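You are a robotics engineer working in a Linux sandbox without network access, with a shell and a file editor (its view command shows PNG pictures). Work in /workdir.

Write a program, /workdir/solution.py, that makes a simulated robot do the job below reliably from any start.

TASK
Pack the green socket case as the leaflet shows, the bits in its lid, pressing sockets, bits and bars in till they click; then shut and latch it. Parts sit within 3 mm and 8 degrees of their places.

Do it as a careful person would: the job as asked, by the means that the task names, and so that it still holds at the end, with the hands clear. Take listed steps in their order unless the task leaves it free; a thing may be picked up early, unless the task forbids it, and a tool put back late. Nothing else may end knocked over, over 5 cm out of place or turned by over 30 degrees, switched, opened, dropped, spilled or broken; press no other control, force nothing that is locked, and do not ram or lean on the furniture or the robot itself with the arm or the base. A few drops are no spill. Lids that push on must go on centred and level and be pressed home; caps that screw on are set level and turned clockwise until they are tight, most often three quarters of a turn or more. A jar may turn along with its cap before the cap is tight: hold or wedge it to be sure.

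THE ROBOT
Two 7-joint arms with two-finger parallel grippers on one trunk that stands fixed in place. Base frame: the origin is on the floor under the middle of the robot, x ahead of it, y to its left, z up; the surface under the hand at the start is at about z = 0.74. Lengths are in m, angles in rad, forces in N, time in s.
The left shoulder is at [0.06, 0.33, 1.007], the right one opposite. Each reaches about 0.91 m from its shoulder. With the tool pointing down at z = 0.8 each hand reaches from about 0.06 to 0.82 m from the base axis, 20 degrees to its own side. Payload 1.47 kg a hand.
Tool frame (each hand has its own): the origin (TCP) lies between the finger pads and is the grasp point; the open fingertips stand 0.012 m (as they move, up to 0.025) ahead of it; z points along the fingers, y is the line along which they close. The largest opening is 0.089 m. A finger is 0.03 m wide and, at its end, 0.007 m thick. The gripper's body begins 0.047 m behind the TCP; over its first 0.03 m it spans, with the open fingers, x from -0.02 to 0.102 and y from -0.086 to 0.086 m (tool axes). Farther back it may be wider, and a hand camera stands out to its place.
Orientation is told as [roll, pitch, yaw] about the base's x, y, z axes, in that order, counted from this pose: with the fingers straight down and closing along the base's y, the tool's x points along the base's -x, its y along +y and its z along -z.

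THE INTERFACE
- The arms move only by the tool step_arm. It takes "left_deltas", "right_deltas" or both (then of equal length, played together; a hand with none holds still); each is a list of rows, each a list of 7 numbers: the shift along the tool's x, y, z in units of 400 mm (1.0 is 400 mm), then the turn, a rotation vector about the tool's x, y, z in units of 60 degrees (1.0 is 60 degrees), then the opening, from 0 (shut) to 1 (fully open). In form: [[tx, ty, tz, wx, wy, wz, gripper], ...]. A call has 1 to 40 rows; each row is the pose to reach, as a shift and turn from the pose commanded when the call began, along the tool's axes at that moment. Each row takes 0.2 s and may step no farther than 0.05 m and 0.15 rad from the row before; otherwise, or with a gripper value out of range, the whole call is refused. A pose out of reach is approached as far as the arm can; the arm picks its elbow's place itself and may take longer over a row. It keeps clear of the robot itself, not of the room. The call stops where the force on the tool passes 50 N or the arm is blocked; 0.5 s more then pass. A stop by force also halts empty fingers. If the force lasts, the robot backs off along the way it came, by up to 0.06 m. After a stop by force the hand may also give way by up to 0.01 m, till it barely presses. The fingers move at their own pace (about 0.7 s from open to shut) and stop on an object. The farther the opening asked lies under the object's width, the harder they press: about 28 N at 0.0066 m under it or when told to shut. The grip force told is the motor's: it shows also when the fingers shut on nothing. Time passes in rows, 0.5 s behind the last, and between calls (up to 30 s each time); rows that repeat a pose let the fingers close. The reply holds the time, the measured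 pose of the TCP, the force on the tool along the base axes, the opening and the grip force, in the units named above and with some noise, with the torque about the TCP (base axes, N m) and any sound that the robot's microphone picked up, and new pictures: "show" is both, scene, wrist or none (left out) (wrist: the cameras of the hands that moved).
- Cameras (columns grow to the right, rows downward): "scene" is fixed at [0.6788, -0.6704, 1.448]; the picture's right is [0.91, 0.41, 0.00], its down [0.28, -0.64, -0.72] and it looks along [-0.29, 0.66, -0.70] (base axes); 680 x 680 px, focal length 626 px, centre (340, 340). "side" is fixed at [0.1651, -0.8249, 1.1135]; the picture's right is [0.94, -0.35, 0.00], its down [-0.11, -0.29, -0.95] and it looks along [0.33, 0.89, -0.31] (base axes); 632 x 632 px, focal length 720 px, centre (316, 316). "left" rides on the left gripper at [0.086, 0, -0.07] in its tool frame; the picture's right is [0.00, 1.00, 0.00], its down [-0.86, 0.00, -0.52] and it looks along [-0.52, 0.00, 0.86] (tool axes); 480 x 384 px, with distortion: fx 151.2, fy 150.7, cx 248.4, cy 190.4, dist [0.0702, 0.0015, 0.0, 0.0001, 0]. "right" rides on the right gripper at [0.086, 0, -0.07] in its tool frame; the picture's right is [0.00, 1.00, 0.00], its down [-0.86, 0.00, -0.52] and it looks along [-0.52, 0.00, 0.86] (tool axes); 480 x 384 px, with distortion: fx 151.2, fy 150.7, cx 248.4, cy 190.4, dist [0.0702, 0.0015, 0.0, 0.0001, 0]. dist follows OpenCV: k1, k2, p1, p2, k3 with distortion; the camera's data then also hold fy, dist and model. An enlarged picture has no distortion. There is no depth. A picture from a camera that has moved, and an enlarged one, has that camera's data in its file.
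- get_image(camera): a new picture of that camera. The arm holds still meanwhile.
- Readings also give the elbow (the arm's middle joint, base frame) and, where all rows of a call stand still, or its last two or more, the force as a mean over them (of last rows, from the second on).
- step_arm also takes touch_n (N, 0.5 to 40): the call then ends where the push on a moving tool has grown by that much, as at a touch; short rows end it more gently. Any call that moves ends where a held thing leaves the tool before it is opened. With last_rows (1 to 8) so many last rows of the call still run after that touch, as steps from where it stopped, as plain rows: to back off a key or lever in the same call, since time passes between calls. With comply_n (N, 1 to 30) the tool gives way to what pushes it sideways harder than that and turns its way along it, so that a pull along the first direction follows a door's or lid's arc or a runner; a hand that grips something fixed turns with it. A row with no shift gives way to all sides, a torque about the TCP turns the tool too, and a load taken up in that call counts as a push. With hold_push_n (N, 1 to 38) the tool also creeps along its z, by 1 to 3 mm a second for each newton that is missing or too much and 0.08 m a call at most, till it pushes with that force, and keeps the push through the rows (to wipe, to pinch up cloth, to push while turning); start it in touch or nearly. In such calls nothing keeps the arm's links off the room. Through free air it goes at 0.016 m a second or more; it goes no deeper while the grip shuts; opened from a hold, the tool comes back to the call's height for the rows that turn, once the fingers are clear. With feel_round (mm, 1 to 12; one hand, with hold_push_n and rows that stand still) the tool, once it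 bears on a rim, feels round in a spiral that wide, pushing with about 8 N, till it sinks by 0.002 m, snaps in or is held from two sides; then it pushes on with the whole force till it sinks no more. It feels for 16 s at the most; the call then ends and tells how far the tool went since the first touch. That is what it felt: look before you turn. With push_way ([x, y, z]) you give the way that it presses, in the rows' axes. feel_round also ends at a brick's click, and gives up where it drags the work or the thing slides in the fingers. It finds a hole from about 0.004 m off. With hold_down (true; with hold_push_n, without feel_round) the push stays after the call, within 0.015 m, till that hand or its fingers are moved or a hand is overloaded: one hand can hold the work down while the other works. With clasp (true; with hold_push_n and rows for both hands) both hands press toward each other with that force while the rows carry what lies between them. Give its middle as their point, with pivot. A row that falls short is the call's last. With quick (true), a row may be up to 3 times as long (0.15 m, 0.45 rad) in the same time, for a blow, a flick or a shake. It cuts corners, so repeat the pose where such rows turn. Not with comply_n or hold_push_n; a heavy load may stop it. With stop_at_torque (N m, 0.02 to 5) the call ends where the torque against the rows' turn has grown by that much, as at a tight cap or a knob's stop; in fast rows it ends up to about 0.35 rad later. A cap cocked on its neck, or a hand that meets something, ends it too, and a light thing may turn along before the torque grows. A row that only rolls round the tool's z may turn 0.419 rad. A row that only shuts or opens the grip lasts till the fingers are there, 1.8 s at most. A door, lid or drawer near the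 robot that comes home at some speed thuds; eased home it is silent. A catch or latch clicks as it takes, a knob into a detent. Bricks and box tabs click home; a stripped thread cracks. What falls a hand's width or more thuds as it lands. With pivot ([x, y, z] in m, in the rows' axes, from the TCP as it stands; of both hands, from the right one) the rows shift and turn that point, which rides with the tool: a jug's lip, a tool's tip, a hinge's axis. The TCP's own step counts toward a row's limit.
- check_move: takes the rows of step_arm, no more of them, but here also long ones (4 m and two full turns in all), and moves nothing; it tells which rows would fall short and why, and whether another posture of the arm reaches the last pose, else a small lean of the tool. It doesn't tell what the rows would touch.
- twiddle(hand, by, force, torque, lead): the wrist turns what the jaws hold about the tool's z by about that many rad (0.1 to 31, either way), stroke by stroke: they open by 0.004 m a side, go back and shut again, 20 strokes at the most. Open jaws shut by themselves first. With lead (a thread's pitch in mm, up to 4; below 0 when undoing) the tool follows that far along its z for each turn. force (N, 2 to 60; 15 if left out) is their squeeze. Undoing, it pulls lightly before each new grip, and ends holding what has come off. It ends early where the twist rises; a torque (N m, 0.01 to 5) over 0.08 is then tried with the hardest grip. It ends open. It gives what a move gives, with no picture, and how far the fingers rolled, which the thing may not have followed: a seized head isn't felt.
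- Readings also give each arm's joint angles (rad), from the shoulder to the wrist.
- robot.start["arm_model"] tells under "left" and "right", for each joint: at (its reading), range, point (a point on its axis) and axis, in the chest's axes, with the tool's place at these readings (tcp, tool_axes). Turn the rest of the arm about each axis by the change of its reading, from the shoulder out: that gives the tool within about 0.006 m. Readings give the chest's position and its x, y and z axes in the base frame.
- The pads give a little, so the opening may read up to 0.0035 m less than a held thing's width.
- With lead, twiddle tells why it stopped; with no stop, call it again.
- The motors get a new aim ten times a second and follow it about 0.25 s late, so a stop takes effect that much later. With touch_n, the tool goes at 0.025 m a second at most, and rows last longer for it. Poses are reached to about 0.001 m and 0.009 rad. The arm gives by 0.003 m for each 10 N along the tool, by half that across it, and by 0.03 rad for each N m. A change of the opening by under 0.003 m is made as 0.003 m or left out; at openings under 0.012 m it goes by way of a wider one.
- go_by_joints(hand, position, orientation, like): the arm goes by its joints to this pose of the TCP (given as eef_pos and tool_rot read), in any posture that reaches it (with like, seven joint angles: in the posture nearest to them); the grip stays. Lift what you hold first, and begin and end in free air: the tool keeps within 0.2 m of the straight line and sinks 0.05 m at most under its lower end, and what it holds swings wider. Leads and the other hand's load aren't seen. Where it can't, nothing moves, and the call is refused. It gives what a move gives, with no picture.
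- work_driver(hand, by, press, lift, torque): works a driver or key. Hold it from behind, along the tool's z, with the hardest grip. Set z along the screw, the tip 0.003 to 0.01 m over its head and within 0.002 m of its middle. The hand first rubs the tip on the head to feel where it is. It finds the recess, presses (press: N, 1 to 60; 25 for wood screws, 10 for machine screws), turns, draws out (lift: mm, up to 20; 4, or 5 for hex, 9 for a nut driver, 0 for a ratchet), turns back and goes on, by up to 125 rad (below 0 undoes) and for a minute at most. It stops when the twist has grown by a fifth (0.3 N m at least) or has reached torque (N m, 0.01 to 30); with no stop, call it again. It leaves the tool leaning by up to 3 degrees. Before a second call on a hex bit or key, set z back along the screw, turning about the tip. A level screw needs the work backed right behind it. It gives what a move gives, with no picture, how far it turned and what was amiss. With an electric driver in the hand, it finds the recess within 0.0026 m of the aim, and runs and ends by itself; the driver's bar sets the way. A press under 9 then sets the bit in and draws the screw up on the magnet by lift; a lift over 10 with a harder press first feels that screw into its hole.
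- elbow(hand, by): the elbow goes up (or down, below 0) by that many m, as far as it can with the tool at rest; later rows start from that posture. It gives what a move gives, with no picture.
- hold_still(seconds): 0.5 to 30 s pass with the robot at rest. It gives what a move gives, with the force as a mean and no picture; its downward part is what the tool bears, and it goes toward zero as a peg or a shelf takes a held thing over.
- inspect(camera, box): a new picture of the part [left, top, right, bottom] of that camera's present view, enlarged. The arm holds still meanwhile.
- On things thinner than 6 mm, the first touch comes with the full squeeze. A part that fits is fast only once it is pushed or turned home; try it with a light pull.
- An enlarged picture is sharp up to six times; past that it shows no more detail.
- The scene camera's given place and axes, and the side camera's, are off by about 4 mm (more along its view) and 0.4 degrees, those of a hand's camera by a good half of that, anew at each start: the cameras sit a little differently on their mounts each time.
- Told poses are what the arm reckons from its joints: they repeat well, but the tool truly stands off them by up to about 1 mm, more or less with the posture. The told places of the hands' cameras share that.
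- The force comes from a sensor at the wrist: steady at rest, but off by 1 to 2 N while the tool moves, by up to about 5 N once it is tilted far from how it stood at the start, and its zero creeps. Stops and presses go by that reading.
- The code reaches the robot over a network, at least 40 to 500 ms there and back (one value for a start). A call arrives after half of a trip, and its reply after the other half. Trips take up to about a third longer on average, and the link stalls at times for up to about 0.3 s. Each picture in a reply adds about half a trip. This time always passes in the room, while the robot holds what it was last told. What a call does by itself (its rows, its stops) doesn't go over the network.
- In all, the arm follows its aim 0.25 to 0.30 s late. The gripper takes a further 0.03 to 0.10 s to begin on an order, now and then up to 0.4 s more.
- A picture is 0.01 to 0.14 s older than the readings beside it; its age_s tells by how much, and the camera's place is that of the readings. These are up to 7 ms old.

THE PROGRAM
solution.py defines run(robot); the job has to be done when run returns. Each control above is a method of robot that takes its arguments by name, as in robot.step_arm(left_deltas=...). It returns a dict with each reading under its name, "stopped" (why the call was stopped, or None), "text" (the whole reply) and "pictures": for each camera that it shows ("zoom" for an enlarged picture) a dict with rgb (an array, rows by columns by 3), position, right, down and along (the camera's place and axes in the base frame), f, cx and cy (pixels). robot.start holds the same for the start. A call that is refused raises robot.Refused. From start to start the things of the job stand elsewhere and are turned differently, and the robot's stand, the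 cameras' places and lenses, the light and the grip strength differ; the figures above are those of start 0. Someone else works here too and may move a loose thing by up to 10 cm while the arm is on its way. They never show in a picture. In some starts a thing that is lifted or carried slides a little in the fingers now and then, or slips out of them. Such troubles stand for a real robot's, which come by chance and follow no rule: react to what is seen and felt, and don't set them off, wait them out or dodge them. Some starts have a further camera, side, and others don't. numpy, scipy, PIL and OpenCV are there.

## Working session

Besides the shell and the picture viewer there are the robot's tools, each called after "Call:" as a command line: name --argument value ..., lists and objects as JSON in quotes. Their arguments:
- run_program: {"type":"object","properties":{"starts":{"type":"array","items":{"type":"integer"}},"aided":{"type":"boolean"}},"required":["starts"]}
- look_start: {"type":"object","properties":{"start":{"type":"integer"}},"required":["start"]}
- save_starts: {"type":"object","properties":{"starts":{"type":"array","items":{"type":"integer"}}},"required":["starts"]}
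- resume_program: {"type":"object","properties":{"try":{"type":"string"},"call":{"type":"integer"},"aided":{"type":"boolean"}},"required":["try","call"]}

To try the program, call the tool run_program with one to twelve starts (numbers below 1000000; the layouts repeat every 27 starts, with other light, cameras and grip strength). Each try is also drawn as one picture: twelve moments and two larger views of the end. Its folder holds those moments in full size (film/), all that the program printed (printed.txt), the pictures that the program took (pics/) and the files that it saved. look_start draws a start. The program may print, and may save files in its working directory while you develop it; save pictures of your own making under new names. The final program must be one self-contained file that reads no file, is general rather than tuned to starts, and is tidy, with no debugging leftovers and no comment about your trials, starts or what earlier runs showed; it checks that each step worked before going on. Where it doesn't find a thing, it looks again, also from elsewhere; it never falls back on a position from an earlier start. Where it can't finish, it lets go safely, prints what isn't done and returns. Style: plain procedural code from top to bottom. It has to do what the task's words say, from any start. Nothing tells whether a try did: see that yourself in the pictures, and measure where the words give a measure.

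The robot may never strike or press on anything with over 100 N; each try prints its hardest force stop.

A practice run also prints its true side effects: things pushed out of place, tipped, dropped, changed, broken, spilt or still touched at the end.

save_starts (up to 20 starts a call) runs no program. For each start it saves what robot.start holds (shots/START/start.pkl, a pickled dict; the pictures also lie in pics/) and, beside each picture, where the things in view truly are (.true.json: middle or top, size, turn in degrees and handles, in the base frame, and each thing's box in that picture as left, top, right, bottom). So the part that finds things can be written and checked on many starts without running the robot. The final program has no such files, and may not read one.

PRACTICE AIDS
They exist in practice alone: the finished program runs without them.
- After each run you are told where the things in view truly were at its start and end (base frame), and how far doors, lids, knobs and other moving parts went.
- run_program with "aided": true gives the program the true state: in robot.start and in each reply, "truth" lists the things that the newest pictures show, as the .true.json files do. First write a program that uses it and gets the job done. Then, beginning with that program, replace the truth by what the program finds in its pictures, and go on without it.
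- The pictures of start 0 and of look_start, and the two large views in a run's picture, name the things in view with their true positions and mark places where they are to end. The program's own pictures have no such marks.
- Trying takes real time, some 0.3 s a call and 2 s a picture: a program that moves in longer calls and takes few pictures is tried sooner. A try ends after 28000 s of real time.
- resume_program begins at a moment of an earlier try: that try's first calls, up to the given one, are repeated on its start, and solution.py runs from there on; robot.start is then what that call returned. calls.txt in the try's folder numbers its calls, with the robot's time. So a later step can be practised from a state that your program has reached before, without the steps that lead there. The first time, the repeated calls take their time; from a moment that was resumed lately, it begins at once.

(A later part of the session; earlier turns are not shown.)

```bash
cd /workdir; cat src/50_clear.py src/55_looking.py
```

```text
# ---------------------------------------------------------------- keeping clear

TRAVEL_HEIGHT = TABLE + 0.095


def gripper_balls(opening):
    """The gripper as balls: x, y, z and radius in the tool's frame."""
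    tip, half = tip_reach(opening) / MM, opening / MM / 2
    outline = [(x, tip) for x in range(-12, 13, 6)] + [(x, tip - back) for x in (-16, 16) for back in (3, 11, 20, 30)]
    balls = [(x, half + y, z, 0) for x, z in outline for y in (0, 6.2)]
    balls += [(x, half + 13, tip - back, 0) for x in (-8, 0, 8) for back in (9, 19, 30)]
    balls += [(0, half + 18, tip - 48, 15), (0, 36 + 0.72 * half, -45, 20), (4, 25, -75, 32), (88, 10, -80, 15),
              (100, 10, -84, 15)]
    balls += [(x, -y, z, radius) for x, y, z, radius in balls]
    balls += [(0, 0, -125, 50), (-40, 0, -100, 22), (55, 0, -105, 18), (0, 0, -185, 50), (0, 0, -250, 65)]
    return np.array(balls) * MM


def part_balls(part, hold):
    radius = part["width"] / 2
    end = part["length"] / 2 - 0.7 * radius
    axis = np.linspace((-end, 0, 0), (end, 0, 0), int(end / 0.006) + 2)
    return np.hstack([apply(hold, axis), np.full((len(axis), 1), radius)])


def block(pose, low, high, is_round=False):
    """A box, or a cylinder along x, between two corners in mm."""
    low, high = np.multiply(low, MM), np.multiply(high, MM)
    return inverse(pose @ shift(*(low + high) / 2)), (high - low) / 2, is_round


def room_blocks(job):
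    room = job["room"]
    blocks = [block(shift(room["wall"], 0, TABLE), (0, -2000, 0), (300, 2000, 2000))]
    if room["leaflet"]:
        foot = shift(*room["leaflet"], TABLE)
        blocks.append(block(foot @ turn(y=15 * DEG), (-3, -600, -50), (200, 8, 380)))
    for hand in HANDS:
        shoulder = apply(job[hand]["chest"], job[hand]["model"]["point"][0])
        blocks.append(block(shift(*shoulder[:2], TABLE), (-70, -70, 0), (70, 70, 200)))
    return blocks


def case_blocks(case):
    """The latch flap, the walls and floors, the pegs, and the clips for bars, ratchet and bits."""
    boxes = [((232, -23, 0), (263, 23, 36)), ((232, -95, 0), (239, 95, 27)), ((-79, -23, 0), (-75, 23, 16)),
             ((-75, -136, 0), (-69, 136, 27)), ((69, -136, 0), (87, 136, 29)), ((225, -136, 0), (232, 136, 27)),
             ((-75, 130, 0), (232, 136, 27)), ((-75, -136, 0), (232, -130, 27)), ((-75, -136, 0), (232, 136, 4)),
             ((-66, 61, 0), (-28, 99, 14)), ((-61, -97.5, 0), (-33, -87.5, 19))]
    boxes += [((42.5, y - 4.5, 0), (51.5, y + 4.5, 14)) for y in PEGS]
    boxes += [((-14, y - 5, 0), (8, y + 5, 19)) for y in (112.5, -9, -55, -100.5)]
    boxes += [((127, y - 12, 0), (139, y + 12, 20)) for y in BIT_CLIPS]
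    return [block(case, low, high) for low, high in boxes]


def part_blocks(parts):
    halves = [np.array([part["length"], part["width"], part["width"]]) / MM / 2 for part in parts]
    return [block(part["pose"], -half, half, True) for part, half in zip(parts, halves) if part["pose"] is not None]


def obstacles(job, without=None):
    others = [part for part in job["parts"] if part is not without]
    return room_blocks(job) + case_blocks(job["case"]) + part_blocks(others)


def distance_to(blocks, points):
    nearest = np.full(points.shape[:-1], 1.0)
    for to_block, half, is_round in blocks:
        local = np.abs(apply(to_block, points))
        if is_round:
            local[..., 1], local[..., 2] = np.hypot(local[..., 1], local[..., 2]), 0
        outside = local - half
        nearest = np.minimum(nearest, norm(np.maximum(outside, 0)) + np.minimum(outside.max(-1), 0))
    return nearest


def clearance(blocks, poses, balls):
    """For each tool pose, the least room round the balls. The table's height is well known, so its room counts more."""
    points = balls[:, :3] @ poses[:, :3, :3].transpose(0, 2, 1) + poses[:, None, :3, 3]
    over_table = 4 * (points[..., 2] - balls[:, 3] - TABLE)
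    return np.minimum(distance_to(blocks, points) - balls[:, 3], over_table).min(1)


def raised(poses, height=TRAVEL_HEIGHT):
    poses = np.array(poses)
    poses[..., 2, 3] = np.maximum(poses[..., 2, 3], height)
    return poses


def reach(job, hand, poses):
    """The joints' slack at the poses and at travel height over them."""
    joints, error, _ = easy_postures(job[hand], np.concatenate([poses, raised(poses)]))
    return slack(job[hand], joints, error).reshape(2, -1).min(0)


def strain(room, joint_slack, least_room):
    """The cost of poses with that much room and slack."""
    cost = 0.25 * np.maximum(6 - room / MM, 0) ** 1.5 + 25 * np.maximum(0.45 - joint_slack, 0) ** 2
    return np.where((room > least_room) & (joint_slack > 0.05), cost, np.inf)


def route(job, hand, goal, balls):
    """Rows from where the hand is to the goal, at travel height and clear of the wall and the leaflet."""
    arm = job[hand]
    start, end = raised(arm["aim"]), raised(goal)
    drawn_in = [shift(min(job["room"]["wall"] - 0.33 - pose[0, 3], 0)) @ pose for pose in (start, end)]
    roomy = [moved_to(pose, (0.42, 0.22 * side_of(hand), pose[2, 3] + 0.03)) for pose in (start, end)]
    options = []
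    for (a, b), winding in itertools.product([(start, end), drawn_in, roomy], (0, 1, -1)):
        stages = [(arm["aim"], start, 0), (start, a, 0), (a, b, winding), (b, end, 0)]
        rows = [row for one, other, turns in stages if max(gap(one, other)) > 1e-4
                for row in line(one, other, 0.03, turns)] or [end]
        joints, error, _ = easy_postures(arm, np.array(rows))
        wrist = np.abs(np.diff([arm["joints"][6], *joints[:, 6]])).max()
        merit = min(slack(arm, joints, error).min(), 10 * clearance(room_blocks(job), np.array(rows), balls).min())
        options.append((merit - (wrist > 3), rows))
        if options[-1][0] > 0.05:
            break
    return max(options, key=lambda option: option[0])[1]


def swing(job, hand, goal):
    """Take the empty hand over the goal by its joints, into an easy posture, if the way is free."""
    arm = job[hand]
    height = TRAVEL_HEIGHT + 0.03
    goal = raised(goal, height)
    joints = easy_postures(arm, goal[None])[0][0]
    if gap(arm["aim"], goal)[0] < 0.15 and np.abs(joints - arm["joints"])[:6].max() < 0.5:
        return
    if arm["aim"][2, 3] < height:
        play(job, hand, line(arm["aim"], raised(arm["aim"], height)))
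    way = forward(arm, np.linspace(arm["joints"], joints, 16))[0]
    if "room" in job and clearance(room_blocks(job), way, gripper_balls(arm["opening"])).min() < 0.015:
        return
    angles = Rotation.from_matrix((goal @ DOWN)[:3, :3]).as_euler("xyz")
    try:
        reply = job["robot"].go_by_joints(hand=hand, position=goal[:3, 3].tolist(), orientation=angles.tolist(),
                                          like=joints.tolist())
    except job["robot"].Refused as refusal:
        log("refused", refusal)  #dev
        return
    note_readings(job, reply)
    listen(job, reply)
    arm["aim"] = arm["pose"] if reply["stopped"] else goal
    log_move(job, hand, reply, 0, {})  #dev


def follow(job, hand, poses, opening=None):
    stopped = play(job, hand, poses, opening)
    if stopped:
        raise Setback(f"the {hand} hand was stopped: {stopped}")


def glide(job, hand, goal, opening=None, pace=0.03):
    """A straight move through free air."""
    follow(job, hand, line(job[hand]["aim"], goal, pace), opening)


def travel(job, hand, goal, opening=None):
    """Bring the hand, and what it holds, to travel height over the goal."""
    arm = job[hand]
    balls = gripper_balls(arm["opening"])
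    if arm["part"]:
        balls = np.vstack([balls, part_balls(arm["part"], arm["hold"])])
    else:
        swing(job, hand, goal)
    arm["parked"] = False
    follow(job, hand, route(job, hand, goal, balls), opening)


def settle(job, hand, goal):
    """Go to the goal and take out what the arm stands off it."""
    arm = job[hand]
    glide(job, hand, goal, pace=0.015)
    for _ in range(3):
        if norm((goal - arm["pose"])[:2, 3]) < 0.7 * MM:
            break
        arm["aim"] = moved_to(goal, (0.6 * goal + 0.4 * arm["pose"])[:3, 3])
        glide(job, hand, goal)


def feel(job, hand, goal, force):
    """Go slowly toward the goal; tells whether something was touched."""
    return bool(play(job, hand, line(job[hand]["aim"], goal, 0.003), touch_n=force))


def side_of(hand):
    return 1 if hand == "left" else -1


def other(hand):
    return HANDS[1 - HANDS.index(hand)]


def park(job, hand):
    if not job[hand]["parked"]:
        goal = tool_pose((0.3, 0.5 * side_of(hand), TABLE + 0.29), 2.3 * side_of(hand))
        fly(job, hand, goal)
        job[hand]["parked"] = True


def fly(job, hand, goal, opening=None):
    """Bring the empty hand to a pose high over the table."""
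    if "room" in job:
        travel(job, hand, goal, opening)
    else:
        swing(job, hand, goal)
        glide(job, hand, goal, opening)
    job[hand]["parked"] = False


# ---------------------------------------------------------------- looking

def calibrate(job, hand):
    """Find how the camera sits on its mount from where it sees the fingers."""
    arm = job[hand]
    view = photograph(job, hand, apply(arm["pose"], box_corners((-16, -42, 0), (16, 42, 28))))
    fingers, score = fit([view], finger_model(view["width"]), [view["tool"]] * 8, (3, 3, 3, 0, 0, 0), view["tool"])
    if score > 0.55:
        arm["mount errors"].append(arm["mount_error"] - (inverse(view["tool"]) @ fingers)[:3, 3])
        arm["mount_error"] = np.mean(arm["mount errors"], axis=0)
    log("calibrate", hand, fmt(arm["mount_error"]), "%.2f" % score)  #dev


def place_case(job, pose):
    job["case"] = pose
    for part in job["parts"]:
        if part["seated"]:
            part["pose"] = pose @ part["seat"]


def look_round(job):
    """Pictures of the whole table, from other places each time."""
    aside = [(0, 0), (0.05, -0.05), (-0.06, 0.04)][job["surveys"] % 3]
    job["surveys"] += 1
    views = []
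    for hand in HANDS:
        park(job, other(hand))
        for y in np.array([0.14, 0.42]) * side_of(hand):
            station = tool_pose((0, 0, TABLE + 0.28), side_of(hand) * 90 * DEG, (0, 10 * DEG))
            station[:2, 3] = (0.52 + aside[0], y + side_of(hand) * aside[1]) - (station @ job[hand]["mount"])[:2, 3]
            fly(job, hand, station, 0.06)
            for tile in itertools.product((0.33, 0.55, 0.77), (y - 0.07, y + 0.07), [TABLE]):
                views.append(photograph(job, hand, tile + box_corners((-125, -85, 0), (125, 85, 0))))
            before = job[hand]["mount_error"]
            calibrate(job, hand)
            for view in views[-6:]:
                view["camera"][:3, 3] += view["tool"][:3, :3] @ (job[hand]["mount_error"] - before)
    dump(job, "survey", views=views)  #dev
    return views


def survey(job):
    """Look over the whole table and find the case and the loose parts."""
    views = look_round(job)
    if "room" not in job:
        job["room"] = find_room(views)
    case = find_case(job, views)
    job["shut"] = case is None
    if case is None and all(part["seated"] for part in job["parts"]):
        case = find_shut_case(views)
    if case is None:
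        raise Setback("the case is not in view")
    place_case(job, case)
    find_parts(job, views)
    job["stale"] = False
    log("survey", fmt(case[:3, 3]), [part["name"] for part in job["parts"] if part["pose"] is None])  #dev


def held_solids(arm):
    return [part_solid(arm["part"], arm["pose"] @ arm["hold"], 3)] if arm["part"] else []


def measure_case(job, hand, spot, points):
    """Fit the open case round a spot of it to a picture of those of its points; tells whether it fits."""
    view = photograph(job, hand, apply(job["case"], points))
    model = placed(case_model(job["parts"]), inverse(shift(*spot)))
    hinge = apply(job["case"], box_corners((70, -136, 5), (86, 136, 27)))
    hidden = [hinge, *held_solids(job[hand]), *finger_solids(view)]
    guess = shift(z=TABLE - job["case"][2, 3]) @ job["case"] @ shift(*spot)
    pose, score = fit([view], model, [guess] * 4, (2, 2, 0.7, 0, 0, 0.7), hidden=hidden, rounds=10)
    log("case", fmt((pose - guess)[:3, 3]), "%.1f deg %.2f" % (rotation_vector(pose @ inverse(guess))[2] / DEG, score))  #dev
    dump(job, "case", view=view, name="case", pose=pose @ shift(*-np.asarray(spot)), score=score, hidden=hidden)  #dev
    if score > 0.52:
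        place_case(job, pose @ inverse(shift(*spot)))
    return score > 0.52


def track_case(job, hand, spot, radius):
    """Measure the open case anew: close by, failing that as a whole, failing that after a search."""
    close_by = np.vstack([ring(spot, radius), ring((0.1, spot[1], 0), 0.025)])
    whole = ring((0.08, 0.5 * spot[1], 0), 0.15)
    if measure_case(job, hand, spot, close_by) or measure_case(job, hand, spot, whole):
        return
    job["stale"] = True
    around = [photograph(job, hand, ring(point, 0.13)) for point in ring(apply(job["case"], (0.1, 0, 0)), 0.11, 4)]
    found = find_case(job, around, held_solids(job[hand]))
    if found is not None:
        place_case(job, found)
    if found is None or not measure_case(job, hand, spot, whole):
        raise Setback("the case is not where it was")


def sight_part(job, hand, part):
    """Measure a loose part anew from close by; in the case, where its height is not known, from two places."""
    around, over = part_solid(part, part["pose"], 22), job[hand]["aim"]
    views = [photograph(job, hand, around)]
    if lies_in(job["case"], part["pose"][:3, 3]):
        glide(job, hand, min((over @ shift(y=aside) for aside in (0.06, -0.06)), key=lambda pose: pose[0, 3]))
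        views.append(photograph(job, hand, around))
        glide(job, hand, over)
    pose, score = fit_loose(job, views, part, apply(part["pose"], (colour_offset(part), 0, 0)))
    log("sight", part["name"], fmt((pose - part["pose"])[:3, 3]), "%.1f deg %.2f" % (skew(pose, part["pose"]) / DEG, score))  #dev
    dump(job, "sight", view=views[0], views=views[1:], name=part["name"], pose=pose, score=score)  #dev
    if score < 0.47:
        part["not at"].append(part["pose"][:3, 3])
        part["pose"] = None
        raise Setback(f"the {part['name']} is not where it was")
    part["pose"] = pose


def sight_held(job, hand):
    """Measure how the part sits between the fingers."""
    arm = job[hand]
    part = arm["part"]
    view = photograph(job, hand, part_solid(part, arm["pose"] @ arm["hold"], 10))
    hidden = finger_solids(view) if part["kind"] in ("bar", "ratchet") else ()
    model = part["model"][part["model"][:, 11] > 0] if part["kind"] == "bar" else part["model"]
    guess = view["tool"] @ arm["hold"]
    pose, score = fit([view], model, [guess] * 4, (1.5, 0.3, 0.3, 0.3, 1, 1), view["tool"], hidden)
    if gap(pose, guess)[0] > 1.5 * MM or score < 0.6:
        slid, better = fit([view], model, [guess] * 24, (4, 0.3, 4, 0.3, 8, 1), view["tool"], hidden, 16)
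        if better > score + 0.04:
            pose, score = slid, better
    log("held", part["name"], fmt((inverse(view["tool"]) @ pose - arm["hold"])[:3, 3]), "%.1f deg %.2f" % (skew(pose, guess) / DEG, score))  #dev
    dump(job, "held", view=view, name=part["name"], pose=pose, score=score)  #dev
    if score < 0.4:
        raise Setback(f"the {part['name']} does not sit in the fingers as it should")
    arm["hold"] = inverse(view["tool"]) @ pose
```

```bash
cd /workdir; cat src/60_planning.py src/70_handling.py
```

```text
# ---------------------------------------------------------------- choosing grips and stops on the way

def skew(a, b):
    """The angle between the axes of two poses of a part."""
    return np.arccos(np.clip(a[:3, 0] @ b[:3, 0], -1, 1))


def carried(tool, part_pose, goal):
    """The tool's pose after the least turn and the shift that bring the part from its pose to the goal."""
    axis = unit(np.cross(part_pose[:3, 0], goal[:3, 0]))
    return shift(*goal[:3, 3]) @ turn(*axis * skew(part_pose, goal)) @ shift(*-part_pose[:3, 3]) @ tool


def grip_styles(part, pose):
    """Ways to take the part: yaws, roll and lean, where on the part (along, up) and on the pad (x, behind the tip),
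    the width between the pads, and a cost, which is 0 for the grip that can seat it. In mm and degrees."""
    kind, width, length, both_ways = part["kind"], part["width"] / MM, part["length"] / MM, (0, 180)
    if is_upright(pose):
        all_round = range(0, 360, 15)
        return [(all_round, 0, lean, 0, 6, x, back, width, cost) for lean, x, back, cost in
                [(0, 0, 1, 0 if pose[2, 0] > 0 else 0.1), (25, -4, 3, 0.5), (-25, 4, 3, 0.5),
                 (55, 6.5, 3.5, 1), (-35, -8.5, 3.5, 1)]]
    if kind == "ratchet":
        return [(both_ways, roll, lean, along, -4, x, 4 if roll else 6.5, 13, cost) for roll, lean, along, x, cost in
                [(0, 0, -10, 0, 0), (0, 0, -30, 0, 1), (0, 25, -14, -8, 1), (0, -25, -14, 8, 1),
                 (12, 0, -10, 0, 1.2), (-12, 0, -10, 0, 1.2)]]
    if kind == "bar":
        width, places = 12, (-6, -25, 15) if length > 100 else (5,)
    else:
        places = (1.5, -9, -20, -28) if kind == "bit" else (0, 6, -6, 12, -12, 20, -20)
    styles = [(both_ways, roll, 0, along, 0, 0, 3.5 if roll else 5 - (kind == "bar"), width,
               0 if kind != "socket" and along == places[0] and not roll else 0.1 + abs(along) / 30 + abs(roll) / 12)
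              for along in places for roll in (0, 11, -11)]
    places = {"socket": (0, 6, -6), "bit": (-10, -17), "bar": places}[kind]
    styles += [(both_ways, roll, lean, along, 0, x, 3.5 - (kind == "bar") - bool(roll), width, 0.3 + abs(roll) / 8)
               for along in places for roll in (0, 11, -11)
               for lean, x in [(20, -7), (-20, 7), (35, -7), (-35, 6.5), (55, -8.5)]]
    if length < 80:
        styles += [((90, 270), 0, lean, 0, 0, x, back, length, 1.5) for lean, x, back in
                   [(0, 0, 5), (0, 10, 5), (0, -10, 5), (25, -10, 4), (-25, 10, 4), (45, -10, 4)]]
    return styles


def usable_grips(job, part, pose, least_room):
    """The grips on the part at that pose for which there is room and reach, the easiest first."""
    axis = UP if is_upright(pose) else pose[:3, 0]
    level = shift(*pose[:3, 3]) @ (np.eye(4) if axis is UP else turn(z=heading(axis)) @ turn(y=-np.arcsin(axis[2])))
    grips = []
    for yaws, roll, lean, along, up, x, back, width, cost in grip_styles(part, pose):
        pad = shift(-x * MM, 0, back * MM - tip_reach(width * MM))
        grips += [{"tool": level @ tool_pose((along * MM, 0, up * MM), yaw * DEG, (roll * DEG, 0)) @ turn(y=lean * DEG) @ pad,
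                   "width": width * MM, "seats": cost == 0, "tips": abs(lean) > 30 and not roll, "cost": cost}
                  for yaw in yaws]
    tools, widths = np.array([grip["tool"] for grip in grips]), np.array([grip["width"] for grip in grips])
    blocks, margins, room = obstacles(job, part), (6 * MM, 2.5 * MM), np.zeros((2, len(grips)))
    for width, (i, margin) in itertools.product(set(widths), enumerate(margins)):
        room[i, widths == width] = np.minimum(clearance(blocks, tools[widths == width], gripper_balls(width + 2 * margin)), margin)
    failures = [sum(gap(tool, failed)[0] < 0.006 and gap(tool, failed)[1] < 0.3 for failed in part["failed grips"])
                for tool in tools]
    usable = []
    for hand in HANDS:
        costs = strain(room.max(0), reach(job, hand, tools), least_room) + 1.5 * np.square(failures)
        usable += [{**grip, "hand": hand, "opening": grip["width"] + 2 * margins[best], "cost": grip["cost"] + cost}
                   for grip, best, cost in zip(grips, room.argmax(0), costs) if cost < 12]
    return sorted(usable, key=lambda grip: grip["cost"])


def seating_tools(job, part, tool, pose):
    """The tool poses with which a part, taken at that pose, may go into its seat."""
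    seat, yaw = job["case"] @ part["seat"], heading(job["case"][:, 0])
    if part["kind"] == "socket":
        turns = [turn(z=yaw + way * 90 * DEG - yaw_and_lean(tool)[0]) for way in (1, -1)]
    else:
        turns = [turn(z=heading(seat[:, 0]) - heading(pose[:, 0]))]
    return [carried(change @ tool, change @ pose, seat) for change in turns]


def free_spots(job, part, pose):
    """Places on the cloth where the part can be put down, the handiest first."""
    low, high = job["room"]["cloth"]
    points = GRID[::8, ::8].reshape(-1, 3) + 0.01 * UP
    points = points[np.all((points > low + (0.05, 0.03, -1)) & (points < high - (0.03, 0.03, -1)), axis=1)]
    room = distance_to(obstacles(job, part), points)
    way = norm(points - pose[:3, 3]) + 1.5 * norm(points - (job["case"] @ part["seat"])[:3, 3])
    chosen = []
    for i in np.argsort(way - 6 * np.minimum(room, 0.07)):
        if room[i] > 0.03 and all(norm(points[i] - point) > 0.055 for point in chosen):
            chosen.append(points[i])
    return chosen[:16]


def ways_to_put_down(job, part, pose, grips, least_room):
    """Grips together with a pose of the tool that puts the part down elsewhere, the easiest first."""
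    blocks, places, ways = obstacles(job, part), free_spots(job, part, pose), []
    for hand, tip in itertools.product(HANDS, (0, 90, -90) if part["kind"] == "socket" else (0,)):
        fitting = 0
        for grip in grips:
            if grip["hand"] != hand or (tip and not grip["tips"]) or fitting == 2 or not places:
                continue
            tipping = turn(*grip["tool"][:3, 1] * tip * DEG)
            tool, tipped = tipping @ grip["tool"], tipping @ pose
            rest = turn(z=heading(tipped[:, 0])) @ part["rest"]
            if is_upright(tipped):
                rest = shift(z=part["length"] / 2) @ turn(y=-np.sign(tipped[2, 0]) * 90 * DEG)
            tool, balls = carried(tool, tipped, rest), gripper_balls(grip["opening"])
            if clearance([], shift(z=TABLE)[None] @ tool, balls)[0] < 0.003 or (tip and tipped[2, 0] < pose[2, 0] + 0.5):
                continue
            fitting += 1
            moves = np.array([shift(*place[:2], TABLE) @ turn(z=yaw * DEG) for place in places for yaw in range(0, 360, 30)])
            room = np.minimum(clearance(blocks, moves @ tool, balls),
                              clearance(blocks, shift(z=0.008) @ moves @ rest, part_balls(part, np.eye(4))) - 0.008)
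            costs = strain(room, reach(job, hand, moves @ tool), max(least_room, 0.002))
            costs += 0.06 * (np.arange(len(moves)) // 12) + 0.15 * norm(rotation_vector(moves))
            ways += [{**grip, "goal": move @ tool, "rest": move @ rest, "cost": grip["cost"] + cost}
                     for move, cost in zip(moves, costs) if cost < 12]
    return sorted(ways, key=lambda way: way["cost"])


def best_way(job, part, pose, stops, least_room):
    """The first move of the easiest way to seat the part with that many stops on the table, or None."""
    turns_needed = round(1 - pose[2, 0]) if part["kind"] == "socket" else 0
    grips = usable_grips(job, part, pose, least_room) if stops >= turns_needed else []
    if stops == 0:
        ways = []
        for hand in HANDS:
            direct = [{**grip, "goal": goal, "rest": None} for grip in grips if grip["seats"] and grip["hand"] == hand
                      for goal in seating_tools(job, part, grip["tool"], pose)]
            if direct:
                costs = strain(np.ones(1), reach(job, hand, np.array([way["goal"] for way in direct])), 0)
                ways += [{**way, "cost": way["cost"] + cost + 0.15 * gap(way["tool"], way["goal"])[1]}
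                         for way, cost in zip(direct, costs) if cost < 12]
        return min(ways, key=lambda way: way["cost"], default=None)
    best, tried = None, []
    for way in ways_to_put_down(job, part, pose, grips, least_room):
        if len(tried) > 40 or (best and way["cost"] + 3 * stops + 0.6 > best["cost"]):
            break
        rest = way["rest"]
        if part["kind"] == "socket" and round(1 - rest[2, 0]) >= stops:
            continue
        if all(gap(rest, before)[0] > 0.01 or skew(rest, before) > 1.2 for before in tried):
            tried.append(rest)
            onward = best_way(job, part, rest, stops - 1, least_room)
            if onward and (not best or way["cost"] + onward["cost"] + 3 < best["cost"]):
                best = {**way, "cost": way["cost"] + onward["cost"] + 3}
            tried += [rest] * (0 if stops == 1 else 8 if not onward else 20)
    return best


def next_move(job, part):
    """The grip, the hand and the goal of the part's next move."""
    for least_room in (0.7 * MM, -2.5 * MM):
        best = None
        for stops in range(4):
            if best and best["cost"] < 3 * stops + 0.8:
                break
            way = best_way(job, part, part["pose"], stops, least_room)
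            if way and (not best or way["cost"] < best["cost"]):
                best = way
        if best:
            return best
    raise Setback(f"there is no way to take the {part['name']}")


# ---------------------------------------------------------------- taking parts up and putting them down

def rise(job, hand, opening=None):
    glide(job, hand, raised(job[hand]["aim"]), opening, 0.015)


def ease_off(job, hand):
    """Take the push off without moving the tool."""
    arm = job[hand]
    play(job, hand, line(arm["aim"], moved_to(arm["aim"], arm["pose"][:3, 3]), 0.02))


def release(job, hand, margin):
    arm = job[hand]
    play(job, hand, [arm["aim"]], arm["width"] + 2 * margin)
    arm["part"] = None


def slide_clear(job, hand):
    """Draw the held part out from under the latch flap, if it lies there."""
    arm = job[hand]
    ways = np.array([shift(*way) @ arm["aim"] for far in (0, 0.008, 0.016, 0.024, 0.032) for way in ring(0, far, 8)])
    free = clearance(case_blocks(job["case"])[:2], shift(z=0.004) @ ways, part_balls(arm["part"], arm["hold"])) > -0.003
    free &= clearance(obstacles(job, arm["part"]), ways, gripper_balls(arm["width"])) > 0
    if free.argmax() > 0:
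        feel(job, hand, shift(z=0.001) @ ways[free.argmax()], 6)


def holds_fast(job, hand):
    """Whether the gripped part lies in its seat and stays there under a light pull."""
    arm = job[hand]
    pose, seat = arm["pose"] @ arm["hold"], job["case"] @ arm["part"]["seat"]
    if arm["part"]["kind"] == "ratchet" or gap(pose, seat)[0] > 0.005 or skew(pose, seat) > 12 * DEG:
        return False
    start = arm["aim"]
    feel(job, hand, shift(z=0.005) @ start, 4)
    pull = arm["idle force"][2] - arm["force"][2]
    log("pull", pull)  #dev
    if pull > 2.2:
        glide(job, hand, start, pace=0.002)
    return pull > 2.2


def take(job, part, way):
    """Grip the part and lift it. Returns False if it lies otherwise than the way supposed, or is seated already."""
    hand = way["hand"]
    arm, supposed = job[hand], part["pose"]
    park(job, other(hand))
    part["failed grips"].append(way["tool"])
    travel(job, hand, way["tool"], way["opening"])
    sight_part(job, hand, part)
    if gap(supposed, part["pose"])[0] > 0.005 or skew(supposed, part["pose"]) > 10 * DEG:
        part["failed grips"].pop()
        return False
    tool = carried(way["tool"], supposed, part["pose"])
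    settle(job, hand, shift(z=0.016 if is_upright(supposed) and not way["tips"] else 0.03) @ tool)
    arm["idle force"] = arm["force"]
    if feel(job, hand, tool, 5) and arm["pose"][2, 3] > tool[2, 3] + 0.002:
        job["stale"] = True
        raise Setback(f"the fingers met something over the {part['name']}")
    play(job, hand, [arm["aim"]], 0)
    if abs(arm["width"] - way["width"]) > 0.005:
        play(job, hand, [arm["aim"]], way["opening"])
        raise Setback(f"the fingers did not close on the {part['name']}")
    arm["part"], arm["hold"] = part, inverse(moved_to(tool, arm["pose"][:3, 3])) @ part["pose"]
    arm["hold"][1, 3] = 0
    part["pose"] = None
    part["failed grips"].pop()
    if lies_in(job["case"], supposed[:3, 3]) and holds_fast(job, hand):
        release(job, hand, 0.002)
        part["seated"], part["pose"] = True, job["case"] @ part["seat"]
    else:
        slide_clear(job, hand)
    rise(job, hand)
    return not part["seated"]


def put_down(job, hand, way):
    """Set the held part on the table."""
    arm = job[hand]
    part = arm["part"]
    travel(job, hand, way["goal"])
    sight_held(job, hand)
    tool = carried(way["goal"], way["goal"] @ arm["hold"], way["rest"])
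    glide(job, hand, shift(z=0.03) @ tool, pace=0.015)
    feel(job, hand, shift(z=-0.003) @ tool, 3)
    log("put down at", fmt(arm["pose"][2, 3] - tool[2, 3]))  #dev
    if arm["pose"][2, 3] > tool[2, 3] + 0.006:
        job["stale"] = True
        raise Setback("something lies where the part was to be put down")
    release(job, hand, (way["opening"] - way["width"]) / 2)
    part["pose"] = way["rest"]
    rise(job, hand)


def free_hand(job, hand):
    """After a setback: lift the hand, and put down what it still holds."""
    arm = job[hand]
    play(job, hand, line(arm["aim"], raised(arm["aim"]), 0.015))
    part, tried = arm["part"], []
    if part and arm["width"] > 0.006:
        grip = {"hand": hand, "tool": arm["aim"], "width": arm["width"], "opening": arm["width"] + 0.01,
                "tips": False, "cost": 0}
        for way in ways_to_put_down(job, part, arm["aim"] @ arm["hold"], [grip], 0):
            spot = way["rest"][:3, 3]
            if len(tried) < 4 and all(norm((spot - before)[:2]) > 0.04 for before in [grip["tool"][:3, 3], *tried]):
                tried.append(spot)
                try:
                    return put_down(job, hand, way)
                except Setback:
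                    play(job, hand, line(arm["aim"], raised(arm["aim"]), 0.015))
        feel(job, hand, shift(z=-0.09) @ arm["aim"], 3)
        release(job, hand, 0.005)
        play(job, hand, line(arm["aim"], raised(arm["aim"]), 0.015))
    arm["part"] = None


def back_away(job, hand):
    """Open the fingers, draw them back and lift the hand."""
    arm = job[hand]
    if not arm["parked"]:
        ease_off(job, hand)
        play(job, hand, [arm["aim"]], max(arm["opening"], 0.022))
        play(job, hand, line(arm["aim"], arm["aim"] @ shift(z=-0.035), 0.005))
        play(job, hand, line(arm["aim"], raised(arm["aim"], TABLE + 0.13), 0.015))
```

```bash
cd /workdir; cat src/75_seating.py src/80_closing.py src/90_main.py
```

```text
# ---------------------------------------------------------------- seating parts in the case

# How far over its seat a part may first touch and still be in line with it.
FIRST_TOUCH = {"socket": 10.5 * MM, "bar": 9.5 * MM, "ratchet": 5.5 * MM, "bit": 3 * MM}


def push_step(arm, direction, distance):
    """The aim that pushes a little harder along the direction and lets sideways force off."""
    sideways = arm["force"] - direction * (arm["force"] @ direction)
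    way = give(arm, direction) if -arm["force"] @ direction > 3 else direction
    return shift(*(distance * way + 0.15 * MM * sideways)) @ arm["aim"]


def press_down(job, hand, most, lowest):
    """Press from a touch till there is a click, the force is reached or the tool has sunk to that height."""
    arm = job[hand]
    for _ in range(18):
        if job["clicked"] or arm["force"][2] > most or arm["pose"][2, 3] < lowest:
            break
        if play(job, hand, [push_step(arm, -UP, 0.004 if arm["force"][2] < most / 3 else 0.0025)]):
            break
    ease_off(job, hand)


def seat_spot(part):
    return part["seat"][:3, 3] * (1, 1, 0)


def line_up(job, hand, in_case, ahead):
    """Bring the held part just over its seat by sight. Returns the tool's pose with the part in the seat."""
    arm = job[hand]
    part = arm["part"]
    for _ in range(5):
        track_case(job, hand, seat_spot(part), 0.07 if part["length"] < 0.07 else 0.1)
        sight_held(job, hand)
        goal = job["case"] @ in_case
        tool = carried(goal, goal @ arm["hold"], job["case"] @ shift(ahead) @ part["seat"])
        if gap(tool, goal)[0] > 0.012 or gap(tool, goal)[1] > 15 * DEG:
            raise Setback(f"the {part['name']} has slid in the fingers")
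        over = shift(z=0.018) @ tool
        if gap(over, arm["pose"])[0] < 0.004:
            return tool
        if norm((over - arm["pose"])[:2, 3]) > 0.015:
            travel(job, hand, over)
        else:
            settle(job, hand, over)
    raise Setback(f"the {part['name']} does not line up with its seat")


def touch_down(job, hand, tool, start):
    """Lower the held part from that height till it touches, anew if the arm has strayed. Returns how high it is."""
    arm = job[hand]
    for _ in range(4):
        settle(job, hand, shift(z=start) @ tool)
        feel(job, hand, shift(z=-0.002) @ tool, 3)
        strayed = (arm["pose"] - tool)[:3, 3]
        log("contact", arm["part"]["name"], fmt(job["case"][:3, :3].T @ strayed))  #dev
        if norm(strayed[:2]) < 0.7 * MM or strayed[2] < 0.007:
            break
    return strayed[2]


def sits_on_peg(job, hand):
    """Whether the held socket stands upright over its peg."""
    arm = job[hand]
    track_case(job, hand, seat_spot(arm["part"]), 0.07)
    sight_held(job, hand)
    pose, seat = arm["pose"] @ arm["hold"], job["case"] @ arm["part"]["seat"]
    log("on peg", fmt(job["case"][:3, :3].T @ (pose - seat)[:3, 3]), "%.1f deg" % (skew(pose, seat) / DEG))  #dev
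    return norm((pose - seat)[:2, 3]) < 0.003 and skew(pose, seat) < 10 * DEG


def lay_in(job, hand, goal):
    """Lay the held part into its seat, or start a socket on its peg, and let go."""
    arm = job[hand]
    part, in_case = arm["part"], inverse(job["case"]) @ goal
    travel(job, hand, goal)
    for attempt in range(3):
        tool = line_up(job, hand, in_case, (0.5 + attempt) * MM if part["kind"] == "bit" else 0)
        job["clicked"] = False
        is_in = touch_down(job, hand, tool, 0.012 if part["kind"] == "socket" else 0.015) < FIRST_TOUCH[part["kind"]]
        if is_in and part["kind"] == "socket":
            press_down(job, hand, 10, tool[2, 3] + 0.004)
            is_in = job["clicked"] or sits_on_peg(job, hand)
        if is_in and part["kind"] == "ratchet":
            press_down(job, hand, 6, tool[2, 3] + 0.0005)
        if is_in and part["kind"] == "bit" and not job["clicked"]:
            to_back_stop = -(2.5 + attempt) * MM * job["case"][:3, 0]
            glide(job, hand, shift(*to_back_stop) @ arm["aim"], pace=0.001)
            ease_off(job, hand)
        if is_in:
            return release(job, hand, 0.002 if part["kind"] in ("socket", "ratchet") else 0.003)
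        glide(job, hand, shift(z=0.018) @ arm["aim"], pace=0.005)
    raise Setback(f"the {part['name']} does not go into its seat")


def press_home(job, hand, part):
    """Press the part down with the shut fingertips till it clicks, unless it stands too high to be in line."""
    arm = job[hand]
    yaw, end = yaw_and_lean(arm["aim"])[0], part["length"] / 2
    places = {"socket": [(0, end)], "bit": [(-0.016, 0.0086)],
              "bar": [(0, 0.006), (0.012 - end, 0.0085), (end - 0.02, 0.006)]}
    for along, up in places[part["kind"]]:
        tool = tool_pose(apply(job["case"] @ part["seat"], (along, 0, 0)) + UP * (up + tip_reach(0)), yaw)
        glide(job, hand, raised(arm["aim"], tool[2, 3] + 0.014), pace=0.015)
        glide(job, hand, shift(z=0.014) @ tool, pace=0.015)
        play(job, hand, [arm["aim"]], 0)
        touched = feel(job, hand, shift(z=-0.005) @ tool, 4)
        log("press from", fmt(arm["pose"][2, 3] - tool[2, 3]))  #dev
        if not touched or arm["pose"][2, 3] - tool[2, 3] > (0.0095 if part["kind"] == "socket" else 0.005):
            return
        press_down(job, hand, 40, tool[2, 3] - 0.005)
        if job["clicked"]:
            return


def lies_in_seat(job, hand, part):
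    """Whether the part is seen to lie in its seat."""
    track_case(job, hand, seat_spot(part), 0.1)
    seat = job["case"] @ part["seat"]
    view = photograph(job, hand, part_solid(part, seat, 12))
    pose, score = fit([view], part["model"], [seat] * 12, (2, 2, 0.7, 0.7, 0.7, 1.5), hidden=finger_solids(view))
    log("seated", part["name"], fmt((inverse(job["case"]) @ pose - part["seat"])[:3, 3]), "%.1f deg %.2f" % (skew(pose, seat) / DEG, score))  #dev
    dump(job, "seated", view=view, name=part["name"], pose=pose, score=score)  #dev
    return score > 0.45 and gap(pose, seat)[0] < 0.003 and skew(pose, seat) < 3 * DEG


def seat_part(job, hand, goal):
    """Lay the held part into its seat and press it home; the ratchet only lies there."""
    part = job[hand]["part"]
    lay_in(job, hand, goal)
    part["pose"] = job["case"] @ part["seat"]
    if not job["clicked"] and part["kind"] != "ratchet":
        press_home(job, hand, part)
    part["seated"] = job["clicked"]
    rise(job, hand)
    if part["kind"] == "ratchet":
        play(job, hand, [job[hand]["aim"]], 0.06)
        part["seated"] = lies_in_seat(job, hand, part)
    log("=====", part["name"], "clicked", part["seated"])  #dev
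    if not part["seated"]:
        raise Setback(f"the {part['name']} has not gone home")


# ---------------------------------------------------------------- shutting and latching the case

def on_flap(case, lid, fold, point):
    """A point of the latch flap, in mm from its pivot, with the lid swung and the flap folded up by these degrees."""
    pivot = case @ shift(0.078, 0, 0.027) @ turn(y=-lid * DEG) @ shift(0.158, 0, -0.0045)
    return apply(pivot @ turn(y=-fold * DEG), np.multiply(point, MM))


def lid_strokes(case, yaw, pitch, first_roll):
    """Tool poses that fold the flap up with one pad, swing the lid over by it, and lower the lid on one finger."""
    def tool(point, roll, opening, depth, aside):
        depth = (depth - 11 * np.sin(abs(pitch) * DEG)) / np.cos(pitch * DEG)
        stance = tool_pose((aside * MM, 0, 0), yaw * DEG, (0, pitch * DEG))
        return moved_to(case, point) @ turn(y=-roll * DEG) @ stance @ shift(z=depth * MM - tip_reach(opening * MM))

    folds = [(20, -5), (20, 0), *[(fold, np.interp(fold, (40, 75), (2, 0))) for fold in range(20, 76, 5)]]
    fold_up = [tool(on_flap(case, 0, fold, (27.5, 0, -5.5)), first_roll, 48, 13 - 0.4 * first_roll, -24 - press)
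               for fold, press in folds]
    rolls = [(lid, np.interp(lid, (30, 140), (first_roll, 52))) for lid in range(0, 141, 4)]
    swing_over = [tool(on_flap(case, lid, min(78, 93 + roll - lid), (25, 0, 0)), roll, 10, 10, 0)
                  for lid, roll in rolls]
    lower = [tool(on_flap(case, lid, -3, (25, 0, 4.5)), 52, 22, 10, 11)
             for lid in [*range(140, 174, 2), *np.arange(174, 182, 0.5)]]
    return fold_up, swing_over, lower


def lid_stance(job, case):
    """The hand and the stance with which the lid is shut most easily, and the cost."""
    options = []
    for stance in itertools.product((90, -90), (0, 20, -20, 35, -35), (0, 6, 12)):
        poses = np.array([pose for poses in lid_strokes(case, *stance) for pose in poses[::6]])
        room = clearance(room_blocks(job), poses, gripper_balls(0.048)).min()
        for hand in HANDS:
            cost = strain(room, reach(job, hand, poses).min(), 0.005) + abs(stance[1]) / 20 + stance[2] / 12
            options.append((cost, hand, stance))
    return min(options)


def lid_in_reach(job, case):
    return lid_stance(job, case)[0] < 5


def clips_in_reach(job, case):
    clips = [np.array([case @ tool_pose((0.158, y * MM, 0.036), yaw) for y in BIT_CLIPS]) for yaw in (0, np.pi)]
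    return np.max([reach(job, hand, tools) for hand in HANDS for tools in clips], axis=0).min() > 0.15


def draw_case(job, in_reach):
    """If the case stands too far off for the next step, draw it nearer by the wall at its hinge, just far enough."""
    distance = next((step for step in np.arange(0, 0.13, 0.015) if in_reach(job, job["case"] @ shift(-step))), 0)
    if distance > 0:
        hand = "left" if job["case"][1, 3] > 0 else "right"
        behind_wall = tool_pose((0.107, 0, 0.017 + tip_reach(0.08)), 0)
        log("--- draw", distance)  #dev
        park(job, other(hand))
        for _ in range(2):
            travel(job, hand, job["case"] @ behind_wall, 0.08)
            track_case(job, hand, (0.107, 0, 0), 0.1)
        tool = job["case"] @ behind_wall
        settle(job, hand, shift(z=0.025) @ tool)
        if feel(job, hand, tool, 5):
            raise Setback("the fingers met something in the lid")
        feel(job, hand, tool @ shift(distance + 0.01), 25)
        ease_off(job, hand)
        glide(job, hand, job[hand]["aim"] @ shift(-0.003))
        place_case(job, shift(*(job[hand]["pose"] - tool)[:2, 3]) @ job["case"])
        rise(job, hand)
        track_case(job, hand, (0.107, 0, 0), 0.1)


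def sight_shut_case(job, hand):
    """Measure the shut case from above."""
    arm = job[hand]
    station = job["case"] @ tool_pose((0, 0, 0.19), side_of(hand) * 90 * DEG, (0, 10 * DEG))
    station[:2, 3] += (job["case"] - station @ arm["mount"])[:2, 3]
    park(job, other(hand))
    fly(job, hand, station, 0.06)
    views = [photograph(job, hand, ring(apply(job["case"], (0, y, 0.054)), 0.11)) for y in (0.07, -0.07)]
    dump(job, "shut", views=views, case=job["case"], truth=job["robot"].truth)  #dev
    case = find_shut_case(views)
    if case is None:
        raise Setback("the shut case is not in view")
    job["case"], job["shut"] = case, True


def shut_lid(job):
    """Swing the lid over by its latch flap and ease it down."""
    cost, hand, stance = lid_stance(job, job["case"])
    if np.isinf(cost):
        raise Setback("the latch flap is out of reach")
    arm = job[hand]
    log("--- lid", hand, stance)  #dev
    park(job, other(hand))
    for _ in range(2):
        travel(job, hand, lid_strokes(job["case"], *stance)[0][0], 0.048)
        track_case(job, hand, (0.18, 0, 0), 0.1)
    fold_up, swing_over, lower = lid_strokes(job["case"], *stance)
    settle(job, hand, shift(z=0.03) @ fold_up[0])
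    if feel(job, hand, fold_up[0], 5):
        raise Setback("the fingers met something beside the latch flap")
    follow(job, hand, fold_up)
    glide(job, hand, swing_over[0], pace=0.01)
    for poses in ([arm["aim"]], swing_over[:6], swing_over[6:18], swing_over[18:]):
        follow(job, hand, poses, 0)
        if not 0.002 < arm["width"] < 0.02:
            raise Setback("the latch flap is not between the fingers")
    play(job, hand, [arm["aim"]], 0.014)
    glide(job, hand, lower[0], 0.022, 0.002)
    play(job, hand, lower, touch_n=12)
    glide(job, hand, arm["aim"] @ shift(z=-0.03), pace=0.005)
    glide(job, hand, raised(arm["aim"], TABLE + 0.13), pace=0.02)
    sight_shut_case(job, hand)


def latch_strokes(case, roll):
    """Tool poses that fold the flap down, the pose from which it is pressed, and the one that backs the case."""
    def shut_fingers(tip, pitch):
        return moved_to(case, tip) @ turn(x=roll * DEG) @ turn(y=pitch * DEG) @ DOWN @ shift(z=-tip_reach(0))

    fold_down = [shut_fingers(on_flap(case, 180, fold, (19.5, 0, -5)), -8) @ shift(0.012, 0, 0.004)
                 for fold in range(-25, 86, 5)]
    before = shut_fingers(apply(case, (-0.108, 0, 0.002 + 0.006 * np.sin(abs(roll) * DEG))), 0)
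    behind = case @ tool_pose((0.091, 0, 0.01 + tip_reach(0.06)), np.pi)
    return fold_down, before, behind


def latch_stance(job):
    """The hand that presses the latch, and how far it rolls to its own side to keep clear of the other arm."""
    options = []
    for hand, lean in itertools.product(HANDS, (0, 15, 30)):
        fold_down, before, behind = latch_strokes(job["case"], -lean * side_of(hand))
        tools = {hand: np.array([raised(fold_down[0], TABLE + 0.13), before]), other(hand): behind[None]}
        slacks = [reach(job, each, poses).min() for each, poses in tools.items()]
        spines = [arm_line(job[each], poses) for each, poses in tools.items()]
        apart = norm(spines[0][:, None] - spines[1]).min()
        options.append((min(*slacks, 6 * (apart - 0.12), 0.3) - lean / 1000, hand, -lean * side_of(hand)))
    log("latch options", options)  #dev
    return max(options)[1:]


def step_both(job, goals):
    """Move both hands at once. Returns why they stopped, or None."""
    reply = job["robot"].step_arm(**{hand + "_deltas": [row_to(job[hand], goals[hand])] * 2 for hand in HANDS})
    note_readings(job, reply)
    listen(job, reply)
    for hand in HANDS:
        job[hand]["aim"] = job[hand]["pose"] if reply["stopped"] else goals[hand]
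        log_move(job, hand, reply, 2, {})  #dev
    return reply["stopped"]


def latch(job):
    """Fold the flap down and press it onto its catch, with the other hand behind the case."""
    front, roll = latch_stance(job)
    back = other(front)
    fold_down, before, behind = latch_strokes(job["case"], roll)
    inward = {front: job["case"][:3, 0], back: -job["case"][:3, 0]}
    log("--- latch", front)  #dev
    park(job, front)
    clear_of_case = shift(*-0.016 * inward[back]) @ behind
    travel(job, back, raised(clear_of_case, TABLE + 0.12), 0.06)
    if feel(job, back, clear_of_case, 5) or not feel(job, back, shift(*0.005 * inward[back]) @ behind, 2.5):
        raise Setback("the back of the case is not where it was seen")
    log("back at", fmt(apply(inverse(job["case"]), job[back]["pose"][:3, 3])))  #dev
    travel(job, front, raised(fold_down[0], TABLE + 0.12), 0)
    job["clicked"] = False
    if feel(job, front, fold_down[0], 5):
        raise Setback("the fingers met something over the latch flap")
    play(job, front, fold_down, touch_n=15)
    glide(job, front, shift(*-0.008 * inward[front]) @ job[front]["aim"], pace=0.005)
    feel(job, front, shift(*-0.004 * inward[front]) @ before, 5)
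    for _ in range(24):
        if job["clicked"] or norm(job[front]["force"]) > 42:
            break
        steps = {hand: 0.002 if hand == front or norm(job[front]["force"]) > 5 else 0 for hand in HANDS}
        if step_both(job, {hand: push_step(job[hand], inward[hand], steps[hand]) for hand in HANDS}):
            break
    job["latched"] = job["clicked"]
    step_both(job, {hand: moved_to(job[hand]["aim"], job[hand]["pose"][:3, 3] - 0.01 * inward[hand]) for hand in HANDS})
    for hand in (back, front):
        glide(job, hand, raised(job[hand]["aim"], TABLE + 0.13), pace=0.015)
    park(job, front)
    log("===== latch clicked", job["latched"])  #dev
    if not job["latched"]:
        raise Setback("the latch has not clicked")


# ---------------------------------------------------------------- the job

def begin(robot):
    start = robot.start
    chest = shift(*start["chest position"])
    chest[:3, :3] = np.transpose(start["chest axes"])
    job = {"robot": robot, "parts": leaflet_parts(), "surveys": 0, "stale": True, "clicked": False,
           "shut": False, "latched": False}
    for hand in HANDS:
        job[hand] = {"chest": chest, "part": None, "parked": False, "mount_error": np.zeros(3), "mount errors": [],
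                     "model": {key: np.array(value, float) for key, value in start["arm_model"][hand].items()}}
    note_readings(job, start)
    for hand in HANDS:
        arm, lens = job[hand], start["pictures"][hand]
        arm.update(aim=arm["pose"], opening=min(arm["width"], FULL_OPENING), lens=lens,
                   mount=inverse(arm["pose"]) @ camera_pose(lens))
    return job


def pack(job, part):
    """Bring one part into its seat, looking again after each setback."""
    setbacks = 0
    for _ in range(14):
        if part["seated"] or setbacks == 5:
            break
        checkpoint(job)  #dev
        try:
            if job["stale"] or part["pose"] is None:
                survey(job)
            if part["pose"] is None:
                raise Setback(f"the {part['name']} is not in view")
            if part["kind"] == "bit":
                draw_case(job, clips_in_reach)
            way = next_move(job, part)
            log("--- move", part["name"], way["hand"], fmt(yaw_and_lean(way["tool"])[1], 1 / DEG, 0), "cost %.1f" % way["cost"], "seat" if way["rest"] is None else fmt(way["rest"][:3, 3]))  #dev
            if take(job, part, way):
                if way["rest"] is None:
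                    seat_part(job, way["hand"], way["goal"])
                else:
                    put_down(job, way["hand"], way)
        except (Setback, job["robot"].Refused) as setback:
            print(f"Setback with the {part['name']}: {setback}")
            log("!!!!!", setback)  #dev
            setbacks += 1
            for hand in HANDS:
                free_hand(job, hand)


def check_packing(job):
    """Look whether the ratchet, which no clip holds, still lies in its seat."""
    ratchet = next(part for part in job["parts"] if part["kind"] == "ratchet")
    hand = "left" if job["case"][1, 3] > 0 else "right"
    park(job, other(hand))
    travel(job, hand, job["case"] @ tool_pose((0.02, 0, 0.13), 0), 0.08)
    dump(job, "packed", views=[photograph(job, hand, ring(apply(job["case"], (x, y, 0.02)), 0.08)) for x in (0, 0.15) for y in (0.07, -0.07)], case=job["case"])  #dev
    if not lies_in_seat(job, hand, ratchet):
        ratchet["seated"], ratchet["pose"] = False, None
        pack(job, ratchet)
    if not ratchet["seated"]:
        raise Setback("the ratchet has left its seat")


def close_case(job):
    """Shut and latch the case, looking again after each setback."""
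    for _ in range(5):
        if job["latched"]:
            break
        checkpoint(job)  #dev
        try:
            if job["stale"]:
                survey(job)
            if job["shut"]:
                sight_shut_case(job, other(latch_stance(job)[0]))
            else:
                check_packing(job)
                draw_case(job, lid_in_reach)
                shut_lid(job)
            checkpoint(job)  #dev
            latch(job)
        except (Setback, job["robot"].Refused) as setback:
            print(f"Setback with the lid: {setback}")
            log("!!!!!", setback)  #dev
            job["stale"] = True
            for hand in HANDS:
                back_away(job, hand)


def run(robot):
    robot = Counting(robot)  #dev
    job = begin(robot)
    for part in job["parts"] * 3:
        pack(job, part)
    if all(part["seated"] for part in job["parts"]):
        close_case(job)
    for hand in HANDS:
        try:
            park(job, hand)
        except (Setback, robot.Refused) as setback:
            print(f"The {hand} hand is lifted but not parked: {setback}")
    left_out = [part["name"] for part in job["parts"] if not part["seated"]]
    if left_out:
        print("Not done: the case is still open, and these are not packed:", ", ".join(left_out))
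    elif not job["latched"]:
        print("Not done: the case is packed but not", "latched." if job["shut"] else "shut.")
    else:
        print("The case is packed, shut and latched.")
```

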